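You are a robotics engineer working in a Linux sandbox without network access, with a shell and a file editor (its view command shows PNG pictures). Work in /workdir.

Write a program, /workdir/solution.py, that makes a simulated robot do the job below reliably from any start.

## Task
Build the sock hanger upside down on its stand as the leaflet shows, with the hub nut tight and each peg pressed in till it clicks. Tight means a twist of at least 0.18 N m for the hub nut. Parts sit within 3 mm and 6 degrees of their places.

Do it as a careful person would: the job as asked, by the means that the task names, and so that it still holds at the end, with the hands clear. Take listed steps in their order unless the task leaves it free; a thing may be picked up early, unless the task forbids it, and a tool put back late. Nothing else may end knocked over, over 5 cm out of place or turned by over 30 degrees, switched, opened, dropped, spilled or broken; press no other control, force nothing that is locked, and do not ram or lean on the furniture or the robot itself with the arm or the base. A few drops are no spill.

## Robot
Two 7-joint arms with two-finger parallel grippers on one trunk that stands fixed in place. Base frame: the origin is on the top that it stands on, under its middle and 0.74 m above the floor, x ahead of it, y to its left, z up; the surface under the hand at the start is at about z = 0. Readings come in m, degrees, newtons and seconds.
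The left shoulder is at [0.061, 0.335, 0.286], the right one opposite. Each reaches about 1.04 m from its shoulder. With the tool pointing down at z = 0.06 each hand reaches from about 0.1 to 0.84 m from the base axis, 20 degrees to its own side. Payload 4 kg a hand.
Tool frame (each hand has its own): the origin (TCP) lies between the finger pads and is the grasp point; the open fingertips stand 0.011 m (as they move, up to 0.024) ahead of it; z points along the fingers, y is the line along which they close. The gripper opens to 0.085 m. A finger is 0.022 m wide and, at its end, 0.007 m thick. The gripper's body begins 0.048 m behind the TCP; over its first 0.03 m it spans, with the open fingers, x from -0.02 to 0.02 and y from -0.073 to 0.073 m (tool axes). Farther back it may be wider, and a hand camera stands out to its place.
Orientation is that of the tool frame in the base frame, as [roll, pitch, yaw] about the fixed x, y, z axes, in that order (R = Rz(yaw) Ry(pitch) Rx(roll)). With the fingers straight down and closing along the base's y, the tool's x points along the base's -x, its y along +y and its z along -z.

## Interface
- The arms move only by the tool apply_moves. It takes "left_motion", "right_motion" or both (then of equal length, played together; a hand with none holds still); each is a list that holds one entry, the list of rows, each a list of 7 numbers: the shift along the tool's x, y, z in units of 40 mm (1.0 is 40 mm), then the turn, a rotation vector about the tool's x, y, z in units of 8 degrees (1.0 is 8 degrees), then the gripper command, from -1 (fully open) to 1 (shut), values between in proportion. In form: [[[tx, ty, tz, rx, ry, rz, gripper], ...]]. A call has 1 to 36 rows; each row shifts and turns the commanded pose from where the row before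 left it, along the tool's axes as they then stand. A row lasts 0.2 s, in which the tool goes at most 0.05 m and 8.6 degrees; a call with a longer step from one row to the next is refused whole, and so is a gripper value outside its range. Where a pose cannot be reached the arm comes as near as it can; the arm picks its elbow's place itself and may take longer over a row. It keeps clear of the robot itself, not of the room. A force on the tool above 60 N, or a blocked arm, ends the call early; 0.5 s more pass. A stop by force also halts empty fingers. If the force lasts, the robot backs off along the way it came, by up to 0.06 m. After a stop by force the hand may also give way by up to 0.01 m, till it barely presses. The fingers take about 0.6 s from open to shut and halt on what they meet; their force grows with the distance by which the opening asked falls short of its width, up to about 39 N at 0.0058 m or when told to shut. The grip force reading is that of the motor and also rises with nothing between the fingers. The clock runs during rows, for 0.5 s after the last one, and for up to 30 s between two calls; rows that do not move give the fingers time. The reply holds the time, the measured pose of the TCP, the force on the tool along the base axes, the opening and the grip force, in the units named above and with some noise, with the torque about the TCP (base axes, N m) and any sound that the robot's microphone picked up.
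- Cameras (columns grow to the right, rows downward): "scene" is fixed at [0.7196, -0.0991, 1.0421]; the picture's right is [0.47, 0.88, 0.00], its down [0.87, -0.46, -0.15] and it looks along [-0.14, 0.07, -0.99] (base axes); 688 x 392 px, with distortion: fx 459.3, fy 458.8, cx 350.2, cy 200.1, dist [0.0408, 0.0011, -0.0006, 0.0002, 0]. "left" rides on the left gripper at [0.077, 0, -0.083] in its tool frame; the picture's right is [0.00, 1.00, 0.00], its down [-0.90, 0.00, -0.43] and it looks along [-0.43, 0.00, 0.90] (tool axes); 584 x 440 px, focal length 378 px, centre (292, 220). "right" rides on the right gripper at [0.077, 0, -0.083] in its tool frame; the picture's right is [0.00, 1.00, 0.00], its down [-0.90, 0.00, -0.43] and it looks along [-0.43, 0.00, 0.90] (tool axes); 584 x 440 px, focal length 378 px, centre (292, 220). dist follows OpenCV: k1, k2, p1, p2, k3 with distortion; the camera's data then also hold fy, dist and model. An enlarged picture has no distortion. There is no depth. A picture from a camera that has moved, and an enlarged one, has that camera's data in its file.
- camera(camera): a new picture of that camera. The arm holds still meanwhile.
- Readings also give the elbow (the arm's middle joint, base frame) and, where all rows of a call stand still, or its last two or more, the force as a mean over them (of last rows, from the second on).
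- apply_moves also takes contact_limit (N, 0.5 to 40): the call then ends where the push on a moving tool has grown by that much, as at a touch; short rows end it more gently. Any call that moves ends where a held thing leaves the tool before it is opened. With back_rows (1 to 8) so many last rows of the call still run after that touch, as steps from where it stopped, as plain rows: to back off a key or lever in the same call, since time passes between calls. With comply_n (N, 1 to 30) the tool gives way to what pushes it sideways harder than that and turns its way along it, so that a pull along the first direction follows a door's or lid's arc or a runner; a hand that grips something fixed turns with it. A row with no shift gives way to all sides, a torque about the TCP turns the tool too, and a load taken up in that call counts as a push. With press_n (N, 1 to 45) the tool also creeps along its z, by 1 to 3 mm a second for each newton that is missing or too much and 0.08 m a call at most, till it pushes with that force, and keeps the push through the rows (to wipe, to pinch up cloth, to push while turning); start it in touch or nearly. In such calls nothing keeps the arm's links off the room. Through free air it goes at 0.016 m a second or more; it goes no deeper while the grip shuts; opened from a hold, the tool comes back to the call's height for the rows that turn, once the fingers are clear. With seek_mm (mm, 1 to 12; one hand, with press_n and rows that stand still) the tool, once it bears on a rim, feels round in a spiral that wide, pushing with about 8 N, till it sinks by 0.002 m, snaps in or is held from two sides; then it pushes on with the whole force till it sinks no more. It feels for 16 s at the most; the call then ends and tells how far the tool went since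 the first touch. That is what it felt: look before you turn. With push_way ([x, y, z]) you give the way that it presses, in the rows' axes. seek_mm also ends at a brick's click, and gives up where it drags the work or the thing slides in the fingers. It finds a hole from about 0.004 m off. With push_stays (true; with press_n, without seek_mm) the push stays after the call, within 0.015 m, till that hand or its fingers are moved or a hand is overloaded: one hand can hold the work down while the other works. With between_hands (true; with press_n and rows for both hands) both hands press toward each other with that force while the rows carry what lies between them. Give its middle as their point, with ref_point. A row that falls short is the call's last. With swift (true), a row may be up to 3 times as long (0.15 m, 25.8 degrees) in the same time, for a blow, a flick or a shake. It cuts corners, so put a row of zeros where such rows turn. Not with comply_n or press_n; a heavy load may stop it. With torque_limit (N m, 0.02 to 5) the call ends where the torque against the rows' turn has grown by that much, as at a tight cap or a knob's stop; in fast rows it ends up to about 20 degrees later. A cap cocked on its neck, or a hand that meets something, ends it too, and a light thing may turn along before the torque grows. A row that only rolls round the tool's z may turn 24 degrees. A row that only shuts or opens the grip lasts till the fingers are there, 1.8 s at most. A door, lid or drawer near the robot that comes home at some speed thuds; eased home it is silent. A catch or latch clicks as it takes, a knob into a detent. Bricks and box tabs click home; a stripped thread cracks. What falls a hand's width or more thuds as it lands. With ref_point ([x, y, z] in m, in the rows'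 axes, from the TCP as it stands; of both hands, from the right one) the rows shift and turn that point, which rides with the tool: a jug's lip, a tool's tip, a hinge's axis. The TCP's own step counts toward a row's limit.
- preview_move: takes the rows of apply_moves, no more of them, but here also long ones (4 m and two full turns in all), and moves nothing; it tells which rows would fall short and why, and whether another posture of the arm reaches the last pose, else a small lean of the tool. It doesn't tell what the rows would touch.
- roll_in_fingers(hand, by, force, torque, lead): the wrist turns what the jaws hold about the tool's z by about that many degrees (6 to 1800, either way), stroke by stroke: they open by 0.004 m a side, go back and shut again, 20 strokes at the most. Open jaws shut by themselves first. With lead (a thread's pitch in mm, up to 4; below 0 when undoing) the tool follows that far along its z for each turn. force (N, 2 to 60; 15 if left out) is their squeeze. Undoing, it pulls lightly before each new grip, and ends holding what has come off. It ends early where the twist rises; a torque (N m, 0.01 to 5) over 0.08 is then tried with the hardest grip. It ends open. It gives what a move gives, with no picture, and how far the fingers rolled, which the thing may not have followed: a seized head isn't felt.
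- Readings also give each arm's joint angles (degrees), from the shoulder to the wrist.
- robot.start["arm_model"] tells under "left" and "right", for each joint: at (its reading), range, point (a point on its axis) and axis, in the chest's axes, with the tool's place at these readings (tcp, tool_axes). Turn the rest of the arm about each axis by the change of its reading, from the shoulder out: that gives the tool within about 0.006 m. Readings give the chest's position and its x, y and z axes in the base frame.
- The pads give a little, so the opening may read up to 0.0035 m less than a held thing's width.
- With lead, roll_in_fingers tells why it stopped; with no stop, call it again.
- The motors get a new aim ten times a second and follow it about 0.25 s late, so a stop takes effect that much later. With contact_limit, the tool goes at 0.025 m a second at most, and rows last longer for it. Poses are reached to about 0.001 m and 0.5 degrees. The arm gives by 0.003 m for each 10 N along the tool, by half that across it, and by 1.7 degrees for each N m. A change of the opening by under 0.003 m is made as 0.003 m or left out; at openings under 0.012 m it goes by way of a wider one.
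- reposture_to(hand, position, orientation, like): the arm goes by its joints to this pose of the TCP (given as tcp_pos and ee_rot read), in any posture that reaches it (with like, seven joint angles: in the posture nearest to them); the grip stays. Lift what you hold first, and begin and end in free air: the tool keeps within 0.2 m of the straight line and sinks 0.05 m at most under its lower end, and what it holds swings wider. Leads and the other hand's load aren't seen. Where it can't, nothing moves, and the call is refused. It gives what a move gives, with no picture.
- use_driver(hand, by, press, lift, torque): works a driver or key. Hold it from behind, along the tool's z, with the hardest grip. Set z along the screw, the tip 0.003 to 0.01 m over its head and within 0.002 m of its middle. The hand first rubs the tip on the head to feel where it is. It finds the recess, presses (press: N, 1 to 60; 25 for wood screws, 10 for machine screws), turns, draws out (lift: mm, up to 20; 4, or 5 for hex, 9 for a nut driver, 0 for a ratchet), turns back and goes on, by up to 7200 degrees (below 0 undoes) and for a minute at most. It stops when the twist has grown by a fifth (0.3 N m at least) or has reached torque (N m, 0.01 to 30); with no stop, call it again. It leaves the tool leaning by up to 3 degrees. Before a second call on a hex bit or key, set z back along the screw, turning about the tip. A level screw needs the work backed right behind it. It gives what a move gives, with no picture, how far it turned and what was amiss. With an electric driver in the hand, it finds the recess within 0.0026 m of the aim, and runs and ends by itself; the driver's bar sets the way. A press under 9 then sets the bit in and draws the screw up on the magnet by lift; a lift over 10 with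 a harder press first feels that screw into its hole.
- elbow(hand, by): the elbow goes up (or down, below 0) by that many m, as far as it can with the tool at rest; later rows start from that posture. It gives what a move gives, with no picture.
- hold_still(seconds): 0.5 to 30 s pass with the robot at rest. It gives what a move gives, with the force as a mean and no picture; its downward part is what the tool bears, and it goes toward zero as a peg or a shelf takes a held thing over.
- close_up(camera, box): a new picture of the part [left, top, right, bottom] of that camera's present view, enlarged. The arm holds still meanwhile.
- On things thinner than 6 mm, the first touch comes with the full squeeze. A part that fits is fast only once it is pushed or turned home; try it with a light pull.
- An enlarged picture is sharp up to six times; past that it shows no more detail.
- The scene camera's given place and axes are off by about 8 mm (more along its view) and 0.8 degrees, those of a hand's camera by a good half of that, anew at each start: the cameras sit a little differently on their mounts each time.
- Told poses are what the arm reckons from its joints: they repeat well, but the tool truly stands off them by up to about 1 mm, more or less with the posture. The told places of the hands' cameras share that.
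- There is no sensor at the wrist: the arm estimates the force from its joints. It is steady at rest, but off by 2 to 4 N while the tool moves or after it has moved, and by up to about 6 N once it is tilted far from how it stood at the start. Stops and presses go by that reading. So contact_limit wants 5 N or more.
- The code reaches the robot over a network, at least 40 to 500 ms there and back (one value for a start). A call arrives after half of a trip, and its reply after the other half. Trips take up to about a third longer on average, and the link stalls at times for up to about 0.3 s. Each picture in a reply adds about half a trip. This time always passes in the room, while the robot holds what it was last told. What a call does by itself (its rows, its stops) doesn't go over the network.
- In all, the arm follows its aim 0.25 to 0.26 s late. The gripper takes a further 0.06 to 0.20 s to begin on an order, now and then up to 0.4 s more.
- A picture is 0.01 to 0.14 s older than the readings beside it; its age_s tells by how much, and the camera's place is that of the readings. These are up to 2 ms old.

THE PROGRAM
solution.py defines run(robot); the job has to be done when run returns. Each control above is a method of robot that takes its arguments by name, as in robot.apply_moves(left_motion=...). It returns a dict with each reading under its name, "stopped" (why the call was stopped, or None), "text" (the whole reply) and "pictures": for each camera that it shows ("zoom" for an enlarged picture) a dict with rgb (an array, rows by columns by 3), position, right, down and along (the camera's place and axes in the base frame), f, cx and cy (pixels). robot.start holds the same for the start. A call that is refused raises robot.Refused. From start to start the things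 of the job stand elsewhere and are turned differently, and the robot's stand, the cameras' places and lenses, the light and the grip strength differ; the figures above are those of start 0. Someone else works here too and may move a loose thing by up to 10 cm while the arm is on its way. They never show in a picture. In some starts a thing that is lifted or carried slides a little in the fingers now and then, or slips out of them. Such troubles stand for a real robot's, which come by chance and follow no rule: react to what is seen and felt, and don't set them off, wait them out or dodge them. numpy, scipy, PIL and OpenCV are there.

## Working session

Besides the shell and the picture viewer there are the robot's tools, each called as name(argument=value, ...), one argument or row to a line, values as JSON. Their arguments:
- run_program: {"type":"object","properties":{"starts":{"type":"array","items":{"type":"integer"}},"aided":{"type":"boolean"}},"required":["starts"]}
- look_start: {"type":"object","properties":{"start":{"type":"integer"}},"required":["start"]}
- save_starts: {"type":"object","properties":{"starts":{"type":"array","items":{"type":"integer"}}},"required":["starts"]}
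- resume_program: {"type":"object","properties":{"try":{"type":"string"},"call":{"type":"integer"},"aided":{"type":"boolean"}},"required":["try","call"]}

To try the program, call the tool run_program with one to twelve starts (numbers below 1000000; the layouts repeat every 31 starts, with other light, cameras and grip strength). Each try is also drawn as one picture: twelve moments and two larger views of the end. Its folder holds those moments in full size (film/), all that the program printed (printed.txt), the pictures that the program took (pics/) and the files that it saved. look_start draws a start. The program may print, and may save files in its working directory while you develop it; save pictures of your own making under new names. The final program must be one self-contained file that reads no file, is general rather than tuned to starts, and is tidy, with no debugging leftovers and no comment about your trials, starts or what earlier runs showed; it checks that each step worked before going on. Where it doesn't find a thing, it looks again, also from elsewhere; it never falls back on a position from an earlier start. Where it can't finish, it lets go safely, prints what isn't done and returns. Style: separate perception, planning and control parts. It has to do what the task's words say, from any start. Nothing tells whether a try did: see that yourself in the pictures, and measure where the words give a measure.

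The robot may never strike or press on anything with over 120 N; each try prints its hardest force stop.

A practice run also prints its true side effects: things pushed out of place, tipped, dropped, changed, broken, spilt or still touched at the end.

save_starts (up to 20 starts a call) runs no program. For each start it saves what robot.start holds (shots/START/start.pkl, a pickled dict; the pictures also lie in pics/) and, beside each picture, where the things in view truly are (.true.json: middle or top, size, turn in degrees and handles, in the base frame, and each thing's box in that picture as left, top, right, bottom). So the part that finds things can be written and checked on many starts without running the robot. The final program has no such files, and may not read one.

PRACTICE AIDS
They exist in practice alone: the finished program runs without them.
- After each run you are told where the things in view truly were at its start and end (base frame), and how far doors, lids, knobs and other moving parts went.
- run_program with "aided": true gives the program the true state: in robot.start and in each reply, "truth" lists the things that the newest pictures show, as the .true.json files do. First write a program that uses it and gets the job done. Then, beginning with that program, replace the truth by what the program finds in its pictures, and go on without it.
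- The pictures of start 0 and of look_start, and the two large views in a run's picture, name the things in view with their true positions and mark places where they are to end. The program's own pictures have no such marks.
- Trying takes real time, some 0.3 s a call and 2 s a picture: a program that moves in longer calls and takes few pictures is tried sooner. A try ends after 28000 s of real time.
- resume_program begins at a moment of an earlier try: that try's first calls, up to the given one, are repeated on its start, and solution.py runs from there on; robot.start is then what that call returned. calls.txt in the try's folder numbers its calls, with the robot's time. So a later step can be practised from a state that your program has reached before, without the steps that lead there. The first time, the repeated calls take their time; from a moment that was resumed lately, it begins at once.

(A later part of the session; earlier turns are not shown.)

```bash
cd /workdir; for r in 012_start0 012_start11 012_start2 012_start4; do echo == $r; grep -n 'press_peg (\|press ->\|peg_height\|push_on_peg\|find_hole (' -A0 runs/$r/trace.txt | cut -c1-100 | awk -F: '{print $2}' | awk '{$2="";print}' | tr '\n' '|' | sed 's/| *[0-9]* *press_peg/\n press_peg/g' | sed 's/find_hole ([^|]*|//g' | cut -c1-220; echo; done; dev/tr 012_start0 312 327 170 | grep -v '# close_up\|# camera'
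```

```text
== 012_start0
217  press_peg (left, 0, <458.7 -63.3 144.1 y-44.8 t0>)|217   |223  press -> True| |226  peg_height -> -0.002836| 
 press_peg (left, 1, <455.9 -157.3 144.5 y-133.8 t1>)|249   |256  press -> True| |259  peg_height -> -0.0007107| 
 press_peg (right, 2, <552.4 -157.6 147.0 y136.1 t1>)|279   |285  press -> True| |288  peg_height -> 0.0002411| 
 press_peg (right, 3, <553.4 -60.5 148.9 y45.5 t2>)|308   |313  press -> False| |316  press -> False| |317  peg_height -> -0.002842| |321  peg_height -> 0.0006291|321  push_on_peg (right, <552.4 -61.8 111.6 y45.8 t0>)| |
 press_peg (right, 0, <419.6 -25.9 145.7 y135.1 t0>)|349   |355  press -> True| |358  peg_height -> -0.0006381| 
 press_peg (right, 1, <423.4 -193.2 145.9 y46.0 t0>)|381   |386  press -> True| |389  peg_height -> -0.001113| 
 press_peg (right, 2, <589.4 -192.7 146.7 y-44.5 t0>)|410   |417  press -> True| |420  peg_height -> -0.002205|

== 012_start11
257  press_peg (left, 0, <458.8 39.7 143.0 y-45.5 t1>)|257   |263  press -> True| |266  peg_height -> -0.001531| 
 press_peg (right, 1, <455.3 -57.8 146.9 y44.7 t0>)|287   |293  press -> True| |296  peg_height -> -0.000736| 
 press_peg (right, 2, <555.0 -60.6 145.5 y135.9 t3>)|319   |327  press -> True| |330  peg_height -> 0.0001062| 
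 press_peg (left, 3, <553.0 37.6 145.7 y44.8 t0>)|351   |356  press -> False| |359  press -> False| |360  peg_height -> 0.001808| |363  peg_height -> 0.001765|363  push_on_peg (left, <553.4 37.0 111.6 y45.1 t0>)| |368  p
 press_peg (left, 0, <421.5 73.6 141.7 y-44.8 t1>)|404   |409  press -> True| |412  peg_height -> -0.001406| 
 press_peg (right, 1, <419.8 -93.6 149.2 y45.2 t1>)|432   |437  press -> True| |440  peg_height -> 0.0008254| 
 press_peg (right, 2, <587.3 -89.8 150.2 y136.4 t1>)|462   |471  press -> True| |474  peg_height -> 0.0003175| 
 press_peg (right, 3, <586.7 74.6 144.6 y44.0 t1>)|496   |502  press -> False| |506  press -> False| |507  peg_height -> -0.001123| |510  peg_height -> 0.0003891|510  push_on_peg (right, <586.3 73.9 111.7 y45.4 t0>)| |51

== 012_start2
222  press_peg (left, 0, <437.6 -1.3 146.7 y-0.6 t2>)|222   |226  press -> True| |229  peg_height -> -0.003895| 
 press_peg (right, 1, <503.5 -72.1 144.2 y-90.7 t1>)|250   |256  press -> True| |259  peg_height -> 0.000541| 
 press_peg (right, 2, <569.0 -5.2 148.1 y-1.0 t14>)|280   |290  press -> True| |294  peg_height -> 7.682e-05| 
 press_peg (right, 3, <503.4 63.3 145.7 y-88.1 t0>)|315   |321  press -> True| |324  peg_height -> 0.001651| 
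 press_peg (left, 0, <389.8 -1.7 145.6 y-0.1 t1>)|345   |351  press -> True| |354  peg_height -> -0.001271| 
 press_peg (left, 1, <505.8 -116.4 154.8 y91.1 t2>)|377   |383  press -> True| |387  peg_height -> 0.002461| 
 press_peg (right, 2, <622.9 -3.7 144.9 y-0.8 t1>)|408   |415  press -> True| |419  peg_height -> -0.002472| 
 press_peg (right, 3, <499.4 113.6 145.0 y-87.7 t1>)|441   |448  press -> True| |451  peg_height -> 0.003455|451  push_on_peg (right, <500.5 113.6 111.8 y92.5 t0>)| |458  press -> False| |460  push_on_peg -> False|

== 012_start4
248  press_peg (left, 0, <458.7 39.0 149.8 y-46.9 t1>)|248   |254  press -> True| |257  peg_height -> 0.0025| 
 press_peg (right, 1, <445.9 -64.9 152.1 y44.5 t11>)|277   |283  press -> False| |285  press -> True| |288  peg_height -> 0.002528| 
 press_peg (left, 2, <550.3 -57.7 144.1 y-44.8 t2>)|330   |335  press -> True| |339  peg_height -> -0.0039| 
 press_peg (right, 3, <546.4 32.7 158.4 y44.4 t25>)|360   |367  press -> False| |369  press -> False| |370  peg_height -> 0.008868| 
 press_peg (left, 3, <552.7 35.9 147.6 y45.4 t5>)|396   |402  press -> True| |405  peg_height -> -1.283e-05| 
 press_peg (right, 0, <420.5 76.4 154.8 y-45.9 t1>)|427   |434  press -> True| |437  peg_height -> 0.001719| 
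 press_peg (left, 1, <419.2 -95.4 148.5 y44.4 t2>)|458   |467  press -> True| |470  peg_height -> -1.118e-05| 
 press_peg (right, 2, <582.1 -93.7 147.4 y133.9 t1>)|501   |507  press -> True| |510  peg_height -> 0.001472| 
 press_peg (right, 3, <590.5 71.9 147.7 y42.2 t1>)|531   |538  press -> True| |542  peg_height -> -0.003169|

312 576.7 # R mv1 +0.8s <554.8 -59.3 148.4 y45.3 t2> g12.1 F[1, 1, 6] q2=44 q7=8 ez0.59 
313 577.5 # R mv1 +0.8s <554.2 -59.7 148.4 y45.4 t2> g12.1 F[2, 2, 2] q2=44 q7=8 ez0.59 
313 577.5 press -> False
314 579.6 # R mv8 press_n=44 push_way=(0.03141, -0.005233, 0.9995) +2.1s <556.0 -58.1 142.5 y45.4 t1> g12.1 F[-6, -1, 38] q2=45 q7=8 ez0.59 
315 580.4 # R mv1 +0.8s <555.8 -58.3 142.6 y45.4 t1> g12.1 F[2, 4, 7] q2=45 q7=8 ez0.59 
316 581.2 # R mv1 +0.8s <555.6 -58.4 142.6 y45.4 t1> g12.1 F[4, 4, 2] q2=45 q7=8 ez0.59 
316 581.2 press -> False
317 581.2 fit_pose -> (<554.8 -59.1 81.2 y45.9 t0>, 0.9821)
317 581.2 fit_pose -> (<552.5 -61.8 108.8 y45.7 t0>, 0.7416)
317 581.2 fit_pose -> (<552.3 -61.7 115.2 y43.9 t0>, 0.5968)
317 581.2 fit_pose -> (<552.3 -61.8 120.8 y44.5 t0>, 0.5618)
317 581.2 peg_height -> -0.002842
318 582.8 # R mv1 +1.6s <555.5 -58.6 142.4 y45.4 t1> g25.7 q2=45 q7=8 ez0.59 
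319 583.7 # R mv2 +0.9s <552.1 -62.0 184.1 y45.5 t3> g25.7 F[1, 2, 0] q2=43 q7=10 ez0.60 
320 584.7 # R mv2 +1.0s <553.2 -60.2 185.7 y45.5 t2> g25.7 F[0, 2, 0] q2=42 q7=10 ez0.60 
321 584.7 fit_pose -> (<554.9 -59.2 81.2 y45.8 t0>, 0.9715)
321 584.7 fit_pose -> (<552.4 -61.7 112.3 y43.8 t0>, 0.7739)
321 584.7 fit_pose -> (<552.5 -61.7 112.7 y44.3 t0>, 0.7651)
321 584.7 fit_pose -> (<552.5 -61.9 121.6 y45.2 t0>, 0.5605)
321 584.7 peg_height -> 0.0006291
321 584.7 push_on_peg (right, <552.4 -61.8 111.6 y45.8 t0>)
322 585.9 # R mv2 +1.2s <552.0 -61.3 196.7 y45.5 t0> g0.0 F[0, 2, 0] q2=40 q7=11 ez0.61 
323 588.0 # R mv2 cl=6 +2.1s <552.3 -61.9 170.5 y45.5 t0> g0.0 F[0, 1, 1] q2=41 q7=10 ez0.60 stopped=stopped in row 2 (right hand): the force on the tool changed by as mu
323 588.0 feel -> 0.003919
324 590.2 # R mv8 press_n=44 push_way=(0.001745, 0.003491, 1) +2.2s <557.1 -58.9 170.9 y45.4 t1> g0.0 F[-4, -2, 42] q2=41 q7=10 ez0.60 
325 590.9 # R mv1 +0.7s <555.5 -60.3 170.8 y45.4 t1> g0.0 F[2, 1, 8] q2=41 q7=10 ez0.60 
326 591.7 # R mv1 +0.8s <553.7 -61.2 171.2 y45.5 t0> g0.0 F[1, 1, 3] q2=41 q7=10 ez0.60 
326 591.7 press -> False
327 592.7 # R mv2 +1.0s <552.3 -61.8 196.3 y45.5 t1> g0.0 F[2, 2, 0] q2=40 q7=11 ez0.61 
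327 592.7 push_on_peg -> False
327 592.7 press_peg -> True
327 592.7 PRINT Fitted yellow peg 4 of 4.
327 592.7 fit (red peg, 0)
```

```bash
cd /workdir; dev/tr 012_start11 352 369 170 | grep -v '# close_up\|# camera'; echo;  dev/tr 012_start11 498 517 170 | grep -v '# close_up\|# camera'
```

```text
352 703.1 # L mv2 +1.5s <553.0 37.5 161.6 y44.8 t1> g12.1 F[0, 3, 1] q2=42 q7=-75 ez0.60 
353 704.9 # L mv2 cl=6 +1.8s <553.2 37.9 147.2 y44.9 t0> g12.1 F[0, 1, 2] q2=43 q7=-75 ez0.59 stopped=stopped in row 1 (left hand): the force on the tool changed by as mu
353 704.9 feel -> 0.0106
354 707.2 # L mv8 press_n=36 push_way=(0.006981, -0.003491, 1) +2.3s <554.1 36.7 147.1 y44.9 t1> g12.1 F[-9, 8, 36] q2=43 q7=-75 ez0.59 
355 708.1 # L mv1 +0.9s <554.0 37.0 147.2 y44.8 t1> g12.1 F[-1, 0, 8] q2=43 q7=-75 ez0.59 
356 709.0 # L mv1 +0.9s <553.9 37.0 147.2 y44.8 t1> g12.1 F[2, 0, 2] q2=43 q7=-75 ez0.59 
356 709.0 press -> False
357 711.3 # L mv8 press_n=44 push_way=(0.008727, -0.008726, 0.9999) +2.3s <554.1 36.6 146.9 y44.9 t1> g12.1 F[-10, 5, 44] q2=43 q7=-75 ez0.59 
358 712.3 # L mv1 +1.0s <553.7 37.3 147.1 y44.9 t0> g12.1 F[-3, 2, 11] q2=44 q7=-75 ez0.59 
359 713.2 # L mv1 +0.9s <553.7 37.4 147.1 y44.8 t0> g12.1 F[-1, 1, 4] q2=43 q7=-75 ez0.59 
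359 713.2 press -> False
360 713.2 fit_pose -> (<556.2 39.7 81.2 y44.7 t0>, 0.7132)
360 713.2 fit_pose -> (<553.7 37.1 113.2 y44.6 t0>, 0.6781)
360 713.2 fit_pose -> (<553.8 37.1 113.4 y44.5 t0>, 0.6877)
360 713.2 fit_pose -> (<553.7 37.1 119.4 y44.0 t0>, 0.5458)
360 713.2 peg_height -> 0.001808
361 715.3 # L mv1 +2.1s <553.6 37.5 146.8 y44.8 t0> g25.7 F[0, 1, 0] q2=43 q7=-75 ez0.59 
362 716.4 # L mv2 +1.1s <552.8 37.2 184.1 y44.9 t1> g25.7 F[2, 4, -1] q2=41 q7=-75 ez0.60 
363 716.4 fit_pose -> (<556.0 39.5 81.2 y45.1 t0>, 0.8239)
363 716.4 fit_pose -> (<553.4 37.0 112.5 y45.4 t0>, 0.7815)
363 716.4 fit_pose -> (<553.6 37.1 113.4 y45.6 t0>, 0.8167)
363 716.4 fit_pose -> (<553.4 37.0 121.8 y45.1 t0>, 0.5674)
363 716.4 peg_height -> 0.001765
363 716.4 push_on_peg (left, <553.4 37.0 111.6 y45.1 t0>)
364 718.0 # L mv2 +1.6s <553.1 37.3 195.9 y44.8 t0> g0.0 F[0, 2, -2] q2=41 q7=-75 ez0.60 
365 720.1 # L mv2 cl=6 +2.1s <553.3 37.1 170.0 y44.8 t0> g0.0 F[0, 1, 2] q2=42 q7=-75 ez0.60 stopped=stopped in row 2 (left hand): the force on the tool changed by as muc
365 720.1 feel -> 0.003445
366 722.5 # L mv8 press_n=44 push_way=(0.003491, -0.001745, 1) +2.4s <559.2 33.4 170.2 y44.8 t2> g0.0 F[-3, 4, 46] q2=42 q7=-75 ez0.60 
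367 723.4 # L mv1 +0.9s <555.0 36.2 170.2 y44.8 t0> g0.0 F[-1, 4, 12] q2=42 q7=-75 ez0.60 
368 724.3 # L mv1 +0.9s <554.1 37.0 170.0 y44.8 t0> g0.0 F[0, 2, 3] q2=42 q7=-75 ez0.60 
368 724.3 press -> False
369 725.4 # L mv2 +1.1s <553.2 37.3 195.7 y44.8 t0> g0.0 F[2, 2, 1] q2=41 q7=-75 ez0.60 
369 725.4 push_on_peg -> False
369 725.4 press_peg -> True
369 725.4 PRINT Fitted yellow peg 4 of 4.
369 725.4 fit (red peg, 0)
369 725.4 inspect (left, red<626.2 284.7 17.9 y168.1 t87> s0.85)

498 939.2 # R mv2 cl=6 +1.7s <587.3 74.5 145.6 y43.8 t1> g12.1 F[0, -1, 1] q2=58 q7=6 ez0.51 stopped=stopped in row 1 (right hand): the force on the tool changed by as mu
498 939.2 feel -> 0.01015
499 941.6 # R mv8 press_n=36 push_way=(0.01222, -0.005236, 0.9999) +2.4s <588.4 75.2 145.3 y43.8 t0> g12.1 F[-9, -6, 36] q2=58 q7=6 ez0.51 
500 942.5 # R mv1 +0.9s <587.9 74.9 145.3 y43.8 t0> g12.1 F[-1, -3, 11] q2=58 q7=6 ez0.51 
501 943.4 # R mv1 +0.9s <588.0 74.9 145.3 y43.8 t0> g12.1 F[0, -1, 4] q2=58 q7=6 ez0.51 
502 944.3 # R mv1 +0.9s <587.7 74.9 145.5 y43.8 t0> g12.1 F[1, -1, 2] q2=58 q7=6 ez0.51 
502 944.3 press -> False
503 946.6 # R mv8 press_n=44 push_way=(0.005236, -0.003491, 1) +2.3s <588.5 75.8 145.0 y43.8 t0> g12.1 F[-10, -10, 42] q2=58 q7=6 ez0.51 
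504 947.5 # R mv1 +0.9s <587.5 75.5 145.0 y43.8 t0> g12.1 F[-1, -3, 16] q2=58 q7=6 ez0.51 
505 948.4 # R mv1 +0.9s <587.6 75.6 145.1 y43.8 t0> g12.1 F[1, -1, 7] q2=58 q7=6 ez0.51 
506 949.3 # R mv1 +0.9s <587.5 75.5 145.1 y43.8 t0> g12.1 F[2, -1, 4] q2=58 q7=6 ez0.51 
506 949.3 press -> False
507 949.3 fit_pose -> (<553.4 41.2 81.3 y44.9 t0>, 0.7609)
507 949.3 fit_pose -> (<586.3 74.0 110.5 y42.5 t0>, 0.6504)
507 949.3 fit_pose -> (<586.3 73.9 116.5 y43.8 t0>, 0.5745)
507 949.3 fit_pose -> (<586.3 74.0 116.8 y43.8 t0>, 0.5861)
507 949.3 peg_height -> -0.001123
508 951.3 # R mv1 +2.0s <587.3 75.4 144.9 y43.8 t0> g25.7 F[0, -2, 0] q2=58 q7=6 ez0.51 
509 952.4 # R mv2 +1.1s <586.7 74.4 184.5 y43.8 t1> g25.7 F[-1, -1, -1] q2=57 q7=6 ez0.51 
510 952.4 fit_pose -> (<553.7 40.9 81.3 y45.4 t0>, 0.8969)
510 952.4 fit_pose -> (<586.3 73.9 111.7 y44.3 t1>, 0.7778)
510 952.4 fit_pose -> (<586.4 74.0 112.1 y44.0 t0>, 0.7905)
510 952.4 fit_pose -> (<586.2 73.9 120.8 y43.6 t0>, 0.5703)
510 952.4 peg_height -> 0.0003891
510 952.4 push_on_peg (right, <586.3 73.9 111.7 y45.4 t0>)
511 954.0 # R mv2 +1.6s <586.0 73.1 195.6 y43.8 t1> g0.0 F[-1, -1, -1] q2=57 q7=6 ez0.52 
512 956.2 # R mv2 cl=6 +2.2s <586.7 74.0 169.7 y43.8 t1> g0.0 F[-2, -3, -1] q2=57 q7=6 ez0.51 stopped=stopped in row 2 (right hand): the force on the tool changed by as m
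512 956.2 feel -> 0.003096
513 958.5 # R mv8 press_n=44 push_way=(0.01047, -0.00349, 0.9999) +2.3s <590.8 76.9 169.8 y43.7 t1> g0.0 F[-6, -6, 43] q2=56 q7=6 ez0.52 
514 959.4 # R mv1 +0.9s <588.1 74.9 169.9 y43.8 t0> g0.0 F[-1, -2, 13] q2=57 q7=6 ez0.52 
515 960.3 # R mv1 +0.9s <587.6 74.5 169.9 y43.8 t0> g0.0 F[0, -2, 5] q2=57 q7=6 ez0.51 
516 961.2 # R mv1 +0.9s <587.8 74.7 169.9 y43.8 t1> g0.0 F[0, -2, 1] q2=58 q7=6 ez0.51 
516 961.2 press -> False
517 962.3 # R mv2 +1.1s <585.8 73.0 195.6 y43.8 t0> g0.0 F[0, -2, -1] q2=56 q7=6 ez0.52 
517 962.3 push_on_peg -> False
517 962.3 press_peg -> True
517 962.3 PRINT Fitted red peg 4 of 4.
517 962.3 check_the_hanger ()
517 962.3 straighten ()
```

```bash
cd /workdir; dev/tr 012_start0 23 46 210 | grep -v '# close_up\|# camera\|fit_pose'; echo ...; dev/tr 012_start0 420 434 210 | grep -v '# close_up\|# camera\|fit_pose'
```

```text
 23 40.5 calibrate -> (<-1.3 3.6 -6.8 y-0.2 t0>, <504.9 -109.7 -1.1 y90.4 t0>, <504.9 -109.8 74.9 y135.3 t0>, 0.7199)
 23 40.5 clear_the_stand ()
 23 40.5 plan_grasp -> None
 23 40.5 plan_grasp -> Grasp(<657.3 -158.7 40.5 y30.4 t0> o42 w28 c0.1)
 23 40.5 plan_grasp -> None
 23 40.5 plan_grasp -> Grasp(<657.3 -158.7 40.5 y30.4 t0> o42 w28 c0.1)
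 23 40.5 plan_grasp -> None
 23 40.5 plan_grasp -> None
 23 40.5 plan_grasp -> Grasp(<653.0 -51.2 38.6 y18.4 t3> o26 w12 c2.5)
 23 40.5 plan_grasp -> Grasp(<668.1 -46.2 38.6 y18.4 t3> o26 w12 c2.2)
 23 40.5 plan_grasp -> None
 23 40.5 plan_grasp -> None
 23 40.5 inspect (right, red<429.5 -68.5 18.0 y126.4 t87> s0.68)
 24 43.9 # R mv5 +3.4s <431.8 -69.1 139.2 y-53.7 t0> g85.0 q2=32 q7=-71 ez0.64 
 25 43.9 find_parts -> (yellow<529.3 -32.2 18.3 y-143.6 t87> s0.86, yellow<353.8 77.8 18.3 y102.4 t87> s0.83, red<426.1 -58.0 18.3 y120.4 t87> s0.81, red<377.6 174.2 18.3 y174.4 t87> s0.39)
 26 43.9 locate -> red<431.5 -65.8 18.9 y-56.6 t88> s0.73
 26 43.9 inspect -> red<431.5 -65.8 18.9 y-56.6 t88> s0.73
 26 43.9 plan_grasp -> None
 26 43.9 plan_grasp -> None
 26 43.9 pick (right, red<431.5 -65.8 18.9 y-56.6 t88> s0.73)
 26 43.9 plan_grasp -> Grasp(<419.1 -73.4 34.3 y-145.7 t26> o81 w67 c12.5)
 26 43.9 plan_drag -> (<431.6 -77.5 51.7 y30.0 t15>, [-0.043, -0.025, 0.0])
 26 43.9 drag (right, red<431.5 -65.8 18.9 y-56.6 t88> s0.73, <431.6 -77.5 51.7 y30.0 t15>, [-0.043, -0.025, 0.0])
 27 50.6 # R mv15 +6.7s <426.3 -79.8 80.2 y29.7 t15> g0.0 q2=29 q7=-2 ez0.65 
 28 52.6 # R mv2 cl=6 +2.0s <433.4 -76.3 53.2 y29.6 t15> g0.0 F[0, 0, 1] q2=34 q7=-1 ez0.63 stopped=stopped in row 2 (right hand): the force on the tool changed by as much as was asked; the commanded pose now l
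 28 52.6 feel -> 0.005917
 29 55.4 # R mv10 cl=20 +2.8s <388.9 -101.2 50.5 y29.7 t15> g0.0 q2=31 q7=-2 ez0.65 
 30 56.3 # R mv2 +0.9s <383.5 -104.4 77.6 y29.7 t15> g0.0 q2=26 q7=-2 ez0.66 
 30 56.3 PRINT Trying again: the red peg had to be drawn clear first.
 30 56.3 clear_the_stand ()
 30 56.3 plan_grasp -> None
 30 56.3 plan_grasp -> Grasp(<657.3 -158.7 40.5 y30.4 t0> o42 w28 c0.1)
 30 56.3 plan_grasp -> None
 30 56.3 plan_grasp -> Grasp(<657.3 -158.7 40.5 y30.4 t0> o42 w28 c0.1)
 30 56.3 plan_grasp -> None
 30 56.3 plan_grasp -> None
 30 56.3 plan_grasp -> None
 30 56.3 plan_grasp -> None
 30 56.3 plan_grasp -> Grasp(<653.0 -51.2 38.6 y18.4 t3> o26 w12 c2.5)
 30 56.3 plan_grasp -> Grasp(<668.1 -46.2 38.6 y18.4 t3> o26 w12 c2.2)
 30 56.3 plan_grasp -> None
 30 56.3 plan_grasp -> Grasp(<386.0 -94.5 40.9 y123.3 t10> o26 w12 c3.1)
 30 56.3 plan_grasp -> None
 30 56.3 plan_grasp -> Grasp(<381.8 -88.1 40.9 y123.3 t10> o26 w12 c3.3)
 30 56.3 inspect (right, yellow<529.3 -32.2 18.3 y-143.6 t87> s0.86)
 31 59.9 # R mv8 +3.6s <529.4 -30.6 137.5 y36.3 t0> g85.0 F[0, 1, -1] q2=42 q7=6 ez0.60 
 32 59.9 find_parts -> (yellow<527.4 -35.4 18.4 y-137.7 t87> s0.85, yellow<355.7 58.9 18.4 y108.3 t87> s0.72, red<639.1 -60.0 18.4 y-161.7 t87> s0.42)
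 33 59.9 locate -> yellow<528.6 -35.5 19.0 y-139.5 t88> s0.86
 33 59.9 inspect -> yellow<528.6 -35.5 19.0 y-139.5 t88> s0.86
 33 59.9 plan_grasp -> None
 33 59.9 plan_grasp -> None
 33 59.9 pick (right, yellow<528.6 -35.5 19.0 y-139.5 t88> s0.86)
 33 59.9 plan_grasp -> Grasp(<521.4 -30.6 41.8 y40.5 t20> o26 w12 c5.7)
 33 59.9 approach (right, yellow<528.6 -35.5 19.0 y-139.5 t88> s0.86, <521.4 -30.6 41.8 y40.5 t20>, 0.0261)
 34 62.7 # R mv4 +2.8s <514.6 -22.2 67.9 y40.5 t20> g25.7 q2=49 q7=-10 ez0.56 
 36 63.8 # R mv2 +1.1s <516.6 -25.6 57.4 y41.0 t20> g25.7 F[0, 1, 1] q2=50 q7=-10 ez0.56 
 37 64.8 # R mv2 +1.0s <517.8 -26.0 57.3 y40.5 t20> g25.7 F[0, 1, 0] q2=50 q7=-10 ez0.55 
 37 64.8 approach -> <521.1 -30.4 41.9 y40.8 t20>
 38 66.2 # R mv2 cl=6 +1.4s <521.5 -30.3 41.3 y40.5 t20> g25.7 F[-2, 0, 0] q2=52 q7=-10 ez0.55 
 38 66.2 feel -> -0.0006177
 39 67.1 # R mv1 +0.9s <521.6 -30.3 42.0 y40.5 t20> g12.1 F[-1, 1, 1] q2=52 q7=-10 ez0.55 
 39 67.1 shut_on -> True
 40 68.1 # R mv2 +1.0s <515.8 -21.6 68.3 y40.5 t20> g12.1 F[-1, 1, 0] q2=49 q7=-10 ez0.56 
 40 68.1 put_aside (right)
 40 68.1 plan_put_aside -> <404.2 -388.1 42.2 y-45.0 t3>
 41 72.8 # R mv18 +4.7s <403.2 -387.8 70.3 y-45.2 t3> g12.1 F[0, 0, -1] q2=31 q7=-8 ez0.65 
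 42 74.9 # R mv2 cl=6 +2.1s <403.3 -386.8 41.8 y-45.1 t3> g12.1 F[-1, 0, 2] q2=35 q7=-5 ez0.63 stopped=stopped in row 1 (right hand): the force on the tool changed by as much as was asked; the commanded pose no
 42 74.9 feel -> 0.01157
 43 75.9 # R mv1 +1.0s <403.4 -386.9 41.7 y-45.1 t3> g26.1 F[-1, 0, 0] q2=35 q7=-5 ez0.63 
 44 76.9 # R mv2 +1.0s <404.3 -388.9 69.8 y-45.2 t3> g26.1 F[0, 0, -2] q2=31 q7=-8 ez0.65 
 44 76.9 plan_grasp -> None
 44 76.9 plan_grasp -> Grasp(<657.3 -158.7 40.5 y30.4 t0> o42 w28 c0.1)
 44 76.9 plan_grasp -> None
 44 76.9 plan_grasp -> Grasp(<657.3 -158.7 40.5 y30.4 t0> o42 w28 c0.1)
 44 76.9 plan_grasp -> Grasp(<653.0 -51.2 38.6 y18.4 t3> o26 w12 c2.5)
 44 76.9 plan_grasp -> Grasp(<668.1 -46.2 38.6 y18.4 t3> o26 w12 c2.2)
 44 76.9 plan_grasp -> None
 44 76.9 plan_grasp -> Grasp(<386.0 -94.5 40.9 y123.3 t10> o26 w12 c3.1)
 44 76.9 plan_grasp -> None
 44 76.9 plan_grasp -> Grasp(<381.8 -88.1 40.9 y123.3 t10> o26 w12 c3.3)
 44 76.9 turn_hub_to_its_stop ()
 45 80.6 # R mv11 +3.7s <504.9 -110.6 139.9 y0.2 t0> g30.0 F[-2, 0, 1] q2=35 q7=-16 ez0.63 
...
420 724.4 peg_height -> -0.002205
420 724.4 press_peg -> True
420 724.4 PRINT Fitted red peg 3 of 4.
420 724.4 fit (red peg, 3)
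420 724.4 inspect (right, red<437.4 -68.1 18.1 y126.3 t87> s0.37)
421 726.9 # R mv8 +2.5s <438.8 -69.6 139.1 y-53.5 t0> g85.0 F[-1, 1, 0] q2=35 q7=-64 ez0.63 
422 726.9 find_parts -> (red<425.9 -56.2 18.1 y126.3 t87> s0.42)
423 726.9 locate -> red<433.4 -64.5 18.4 y-55.5 t87> s0.68
423 726.9 inspect -> red<433.4 -64.5 18.4 y-55.5 t87> s0.68
423 726.9 pick (right, red<433.4 -64.5 18.4 y-55.5 t87> s0.68)
423 726.9 plan_grasp -> None
423 726.9 plan_drag -> None
423 726.9 PRINT Trying again: the right hand finds no grasp on the red peg.
423 726.9 fit (red peg, 3)
424 734.9 # R mv12 +8.0s <451.3 -420.0 331.3 y-80.0 t0> g85.0 F[0, 1, 0] q2=18 q7=-50 ez0.69 
424 734.9 inspect (left, red<433.4 -64.5 18.4 y-55.5 t87> s0.68)
425 742.2 # L mv17 +7.3s <429.6 -62.5 137.6 y-55.6 t0> g85.0 F[3, 1, 1] q2=53 q7=-23 ez0.54 
426 743.1 # L mv2 +0.9s <432.7 -62.6 138.9 y-55.6 t0> g85.0 F[0, -2, 0] q2=52 q7=-23 ez0.55 
427 743.1 find_parts -> (yellow<456.4 11.4 19.8 y102.5 t87> s0.35, red<428.3 -57.2 19.8 y126.5 t87> s0.77)
428 743.1 locate -> yellow<454.1 -7.2 21.6 y99.2 t85> s0.60
428 743.1 locate -> red<433.9 -63.8 20.6 y-55.3 t89> s0.72
428 743.1 inspect -> red<433.9 -63.8 20.6 y-55.3 t89> s0.72
428 743.1 pick (left, red<433.9 -63.8 20.6 y-55.3 t89> s0.72)
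428 743.1 plan_grasp -> None
428 743.1 plan_drag -> None
428 743.1 PRINT Trying again: the left hand finds no grasp on the red peg.
428 743.1 fit (red peg, 3)
429 754.4 # L mv16 +11.3s <450.7 420.6 329.7 y39.9 t0> g85.0 F[2, 0, 1] q2=18 q7=-40 ez0.69 
429 754.4 inspect (right, red<433.9 -63.8 20.6 y-55.3 t89> s0.72)
430 757.7 # R mv13 +3.3s <432.4 -61.8 141.8 y-55.3 t0> g85.0 F[0, 1, 0] q2=35 q7=-67 ez0.63 
431 757.7 find_parts -> (red<426.0 -58.1 18.1 y126.3 t87> s0.40)
432 757.7 locate -> yellow<450.8 -20.3 25.1 y-81.2 t89> s0.88
432 757.7 locate -> red<433.6 -64.6 18.8 y-55.5 t88> s0.69
432 757.7 inspect -> red<433.6 -64.6 18.8 y-55.5 t88> s0.69
432 757.7 pick (right, red<433.6 -64.6 18.8 y-55.5 t88> s0.69)
432 757.7 plan_grasp -> None
432 757.7 plan_drag -> None
432 757.7 PRINT Trying again: the right hand finds no grasp on the red peg.
432 757.7 fit (red peg, 3)
432 757.7 search (red peg)
433 767.1 # R mv13 +9.4s <451.0 -420.4 331.2 y-80.1 t0> g85.0 F[1, 2, 0] q2=18 q7=-50 ez0.68 
434 767.1 find_parts -> ()
```

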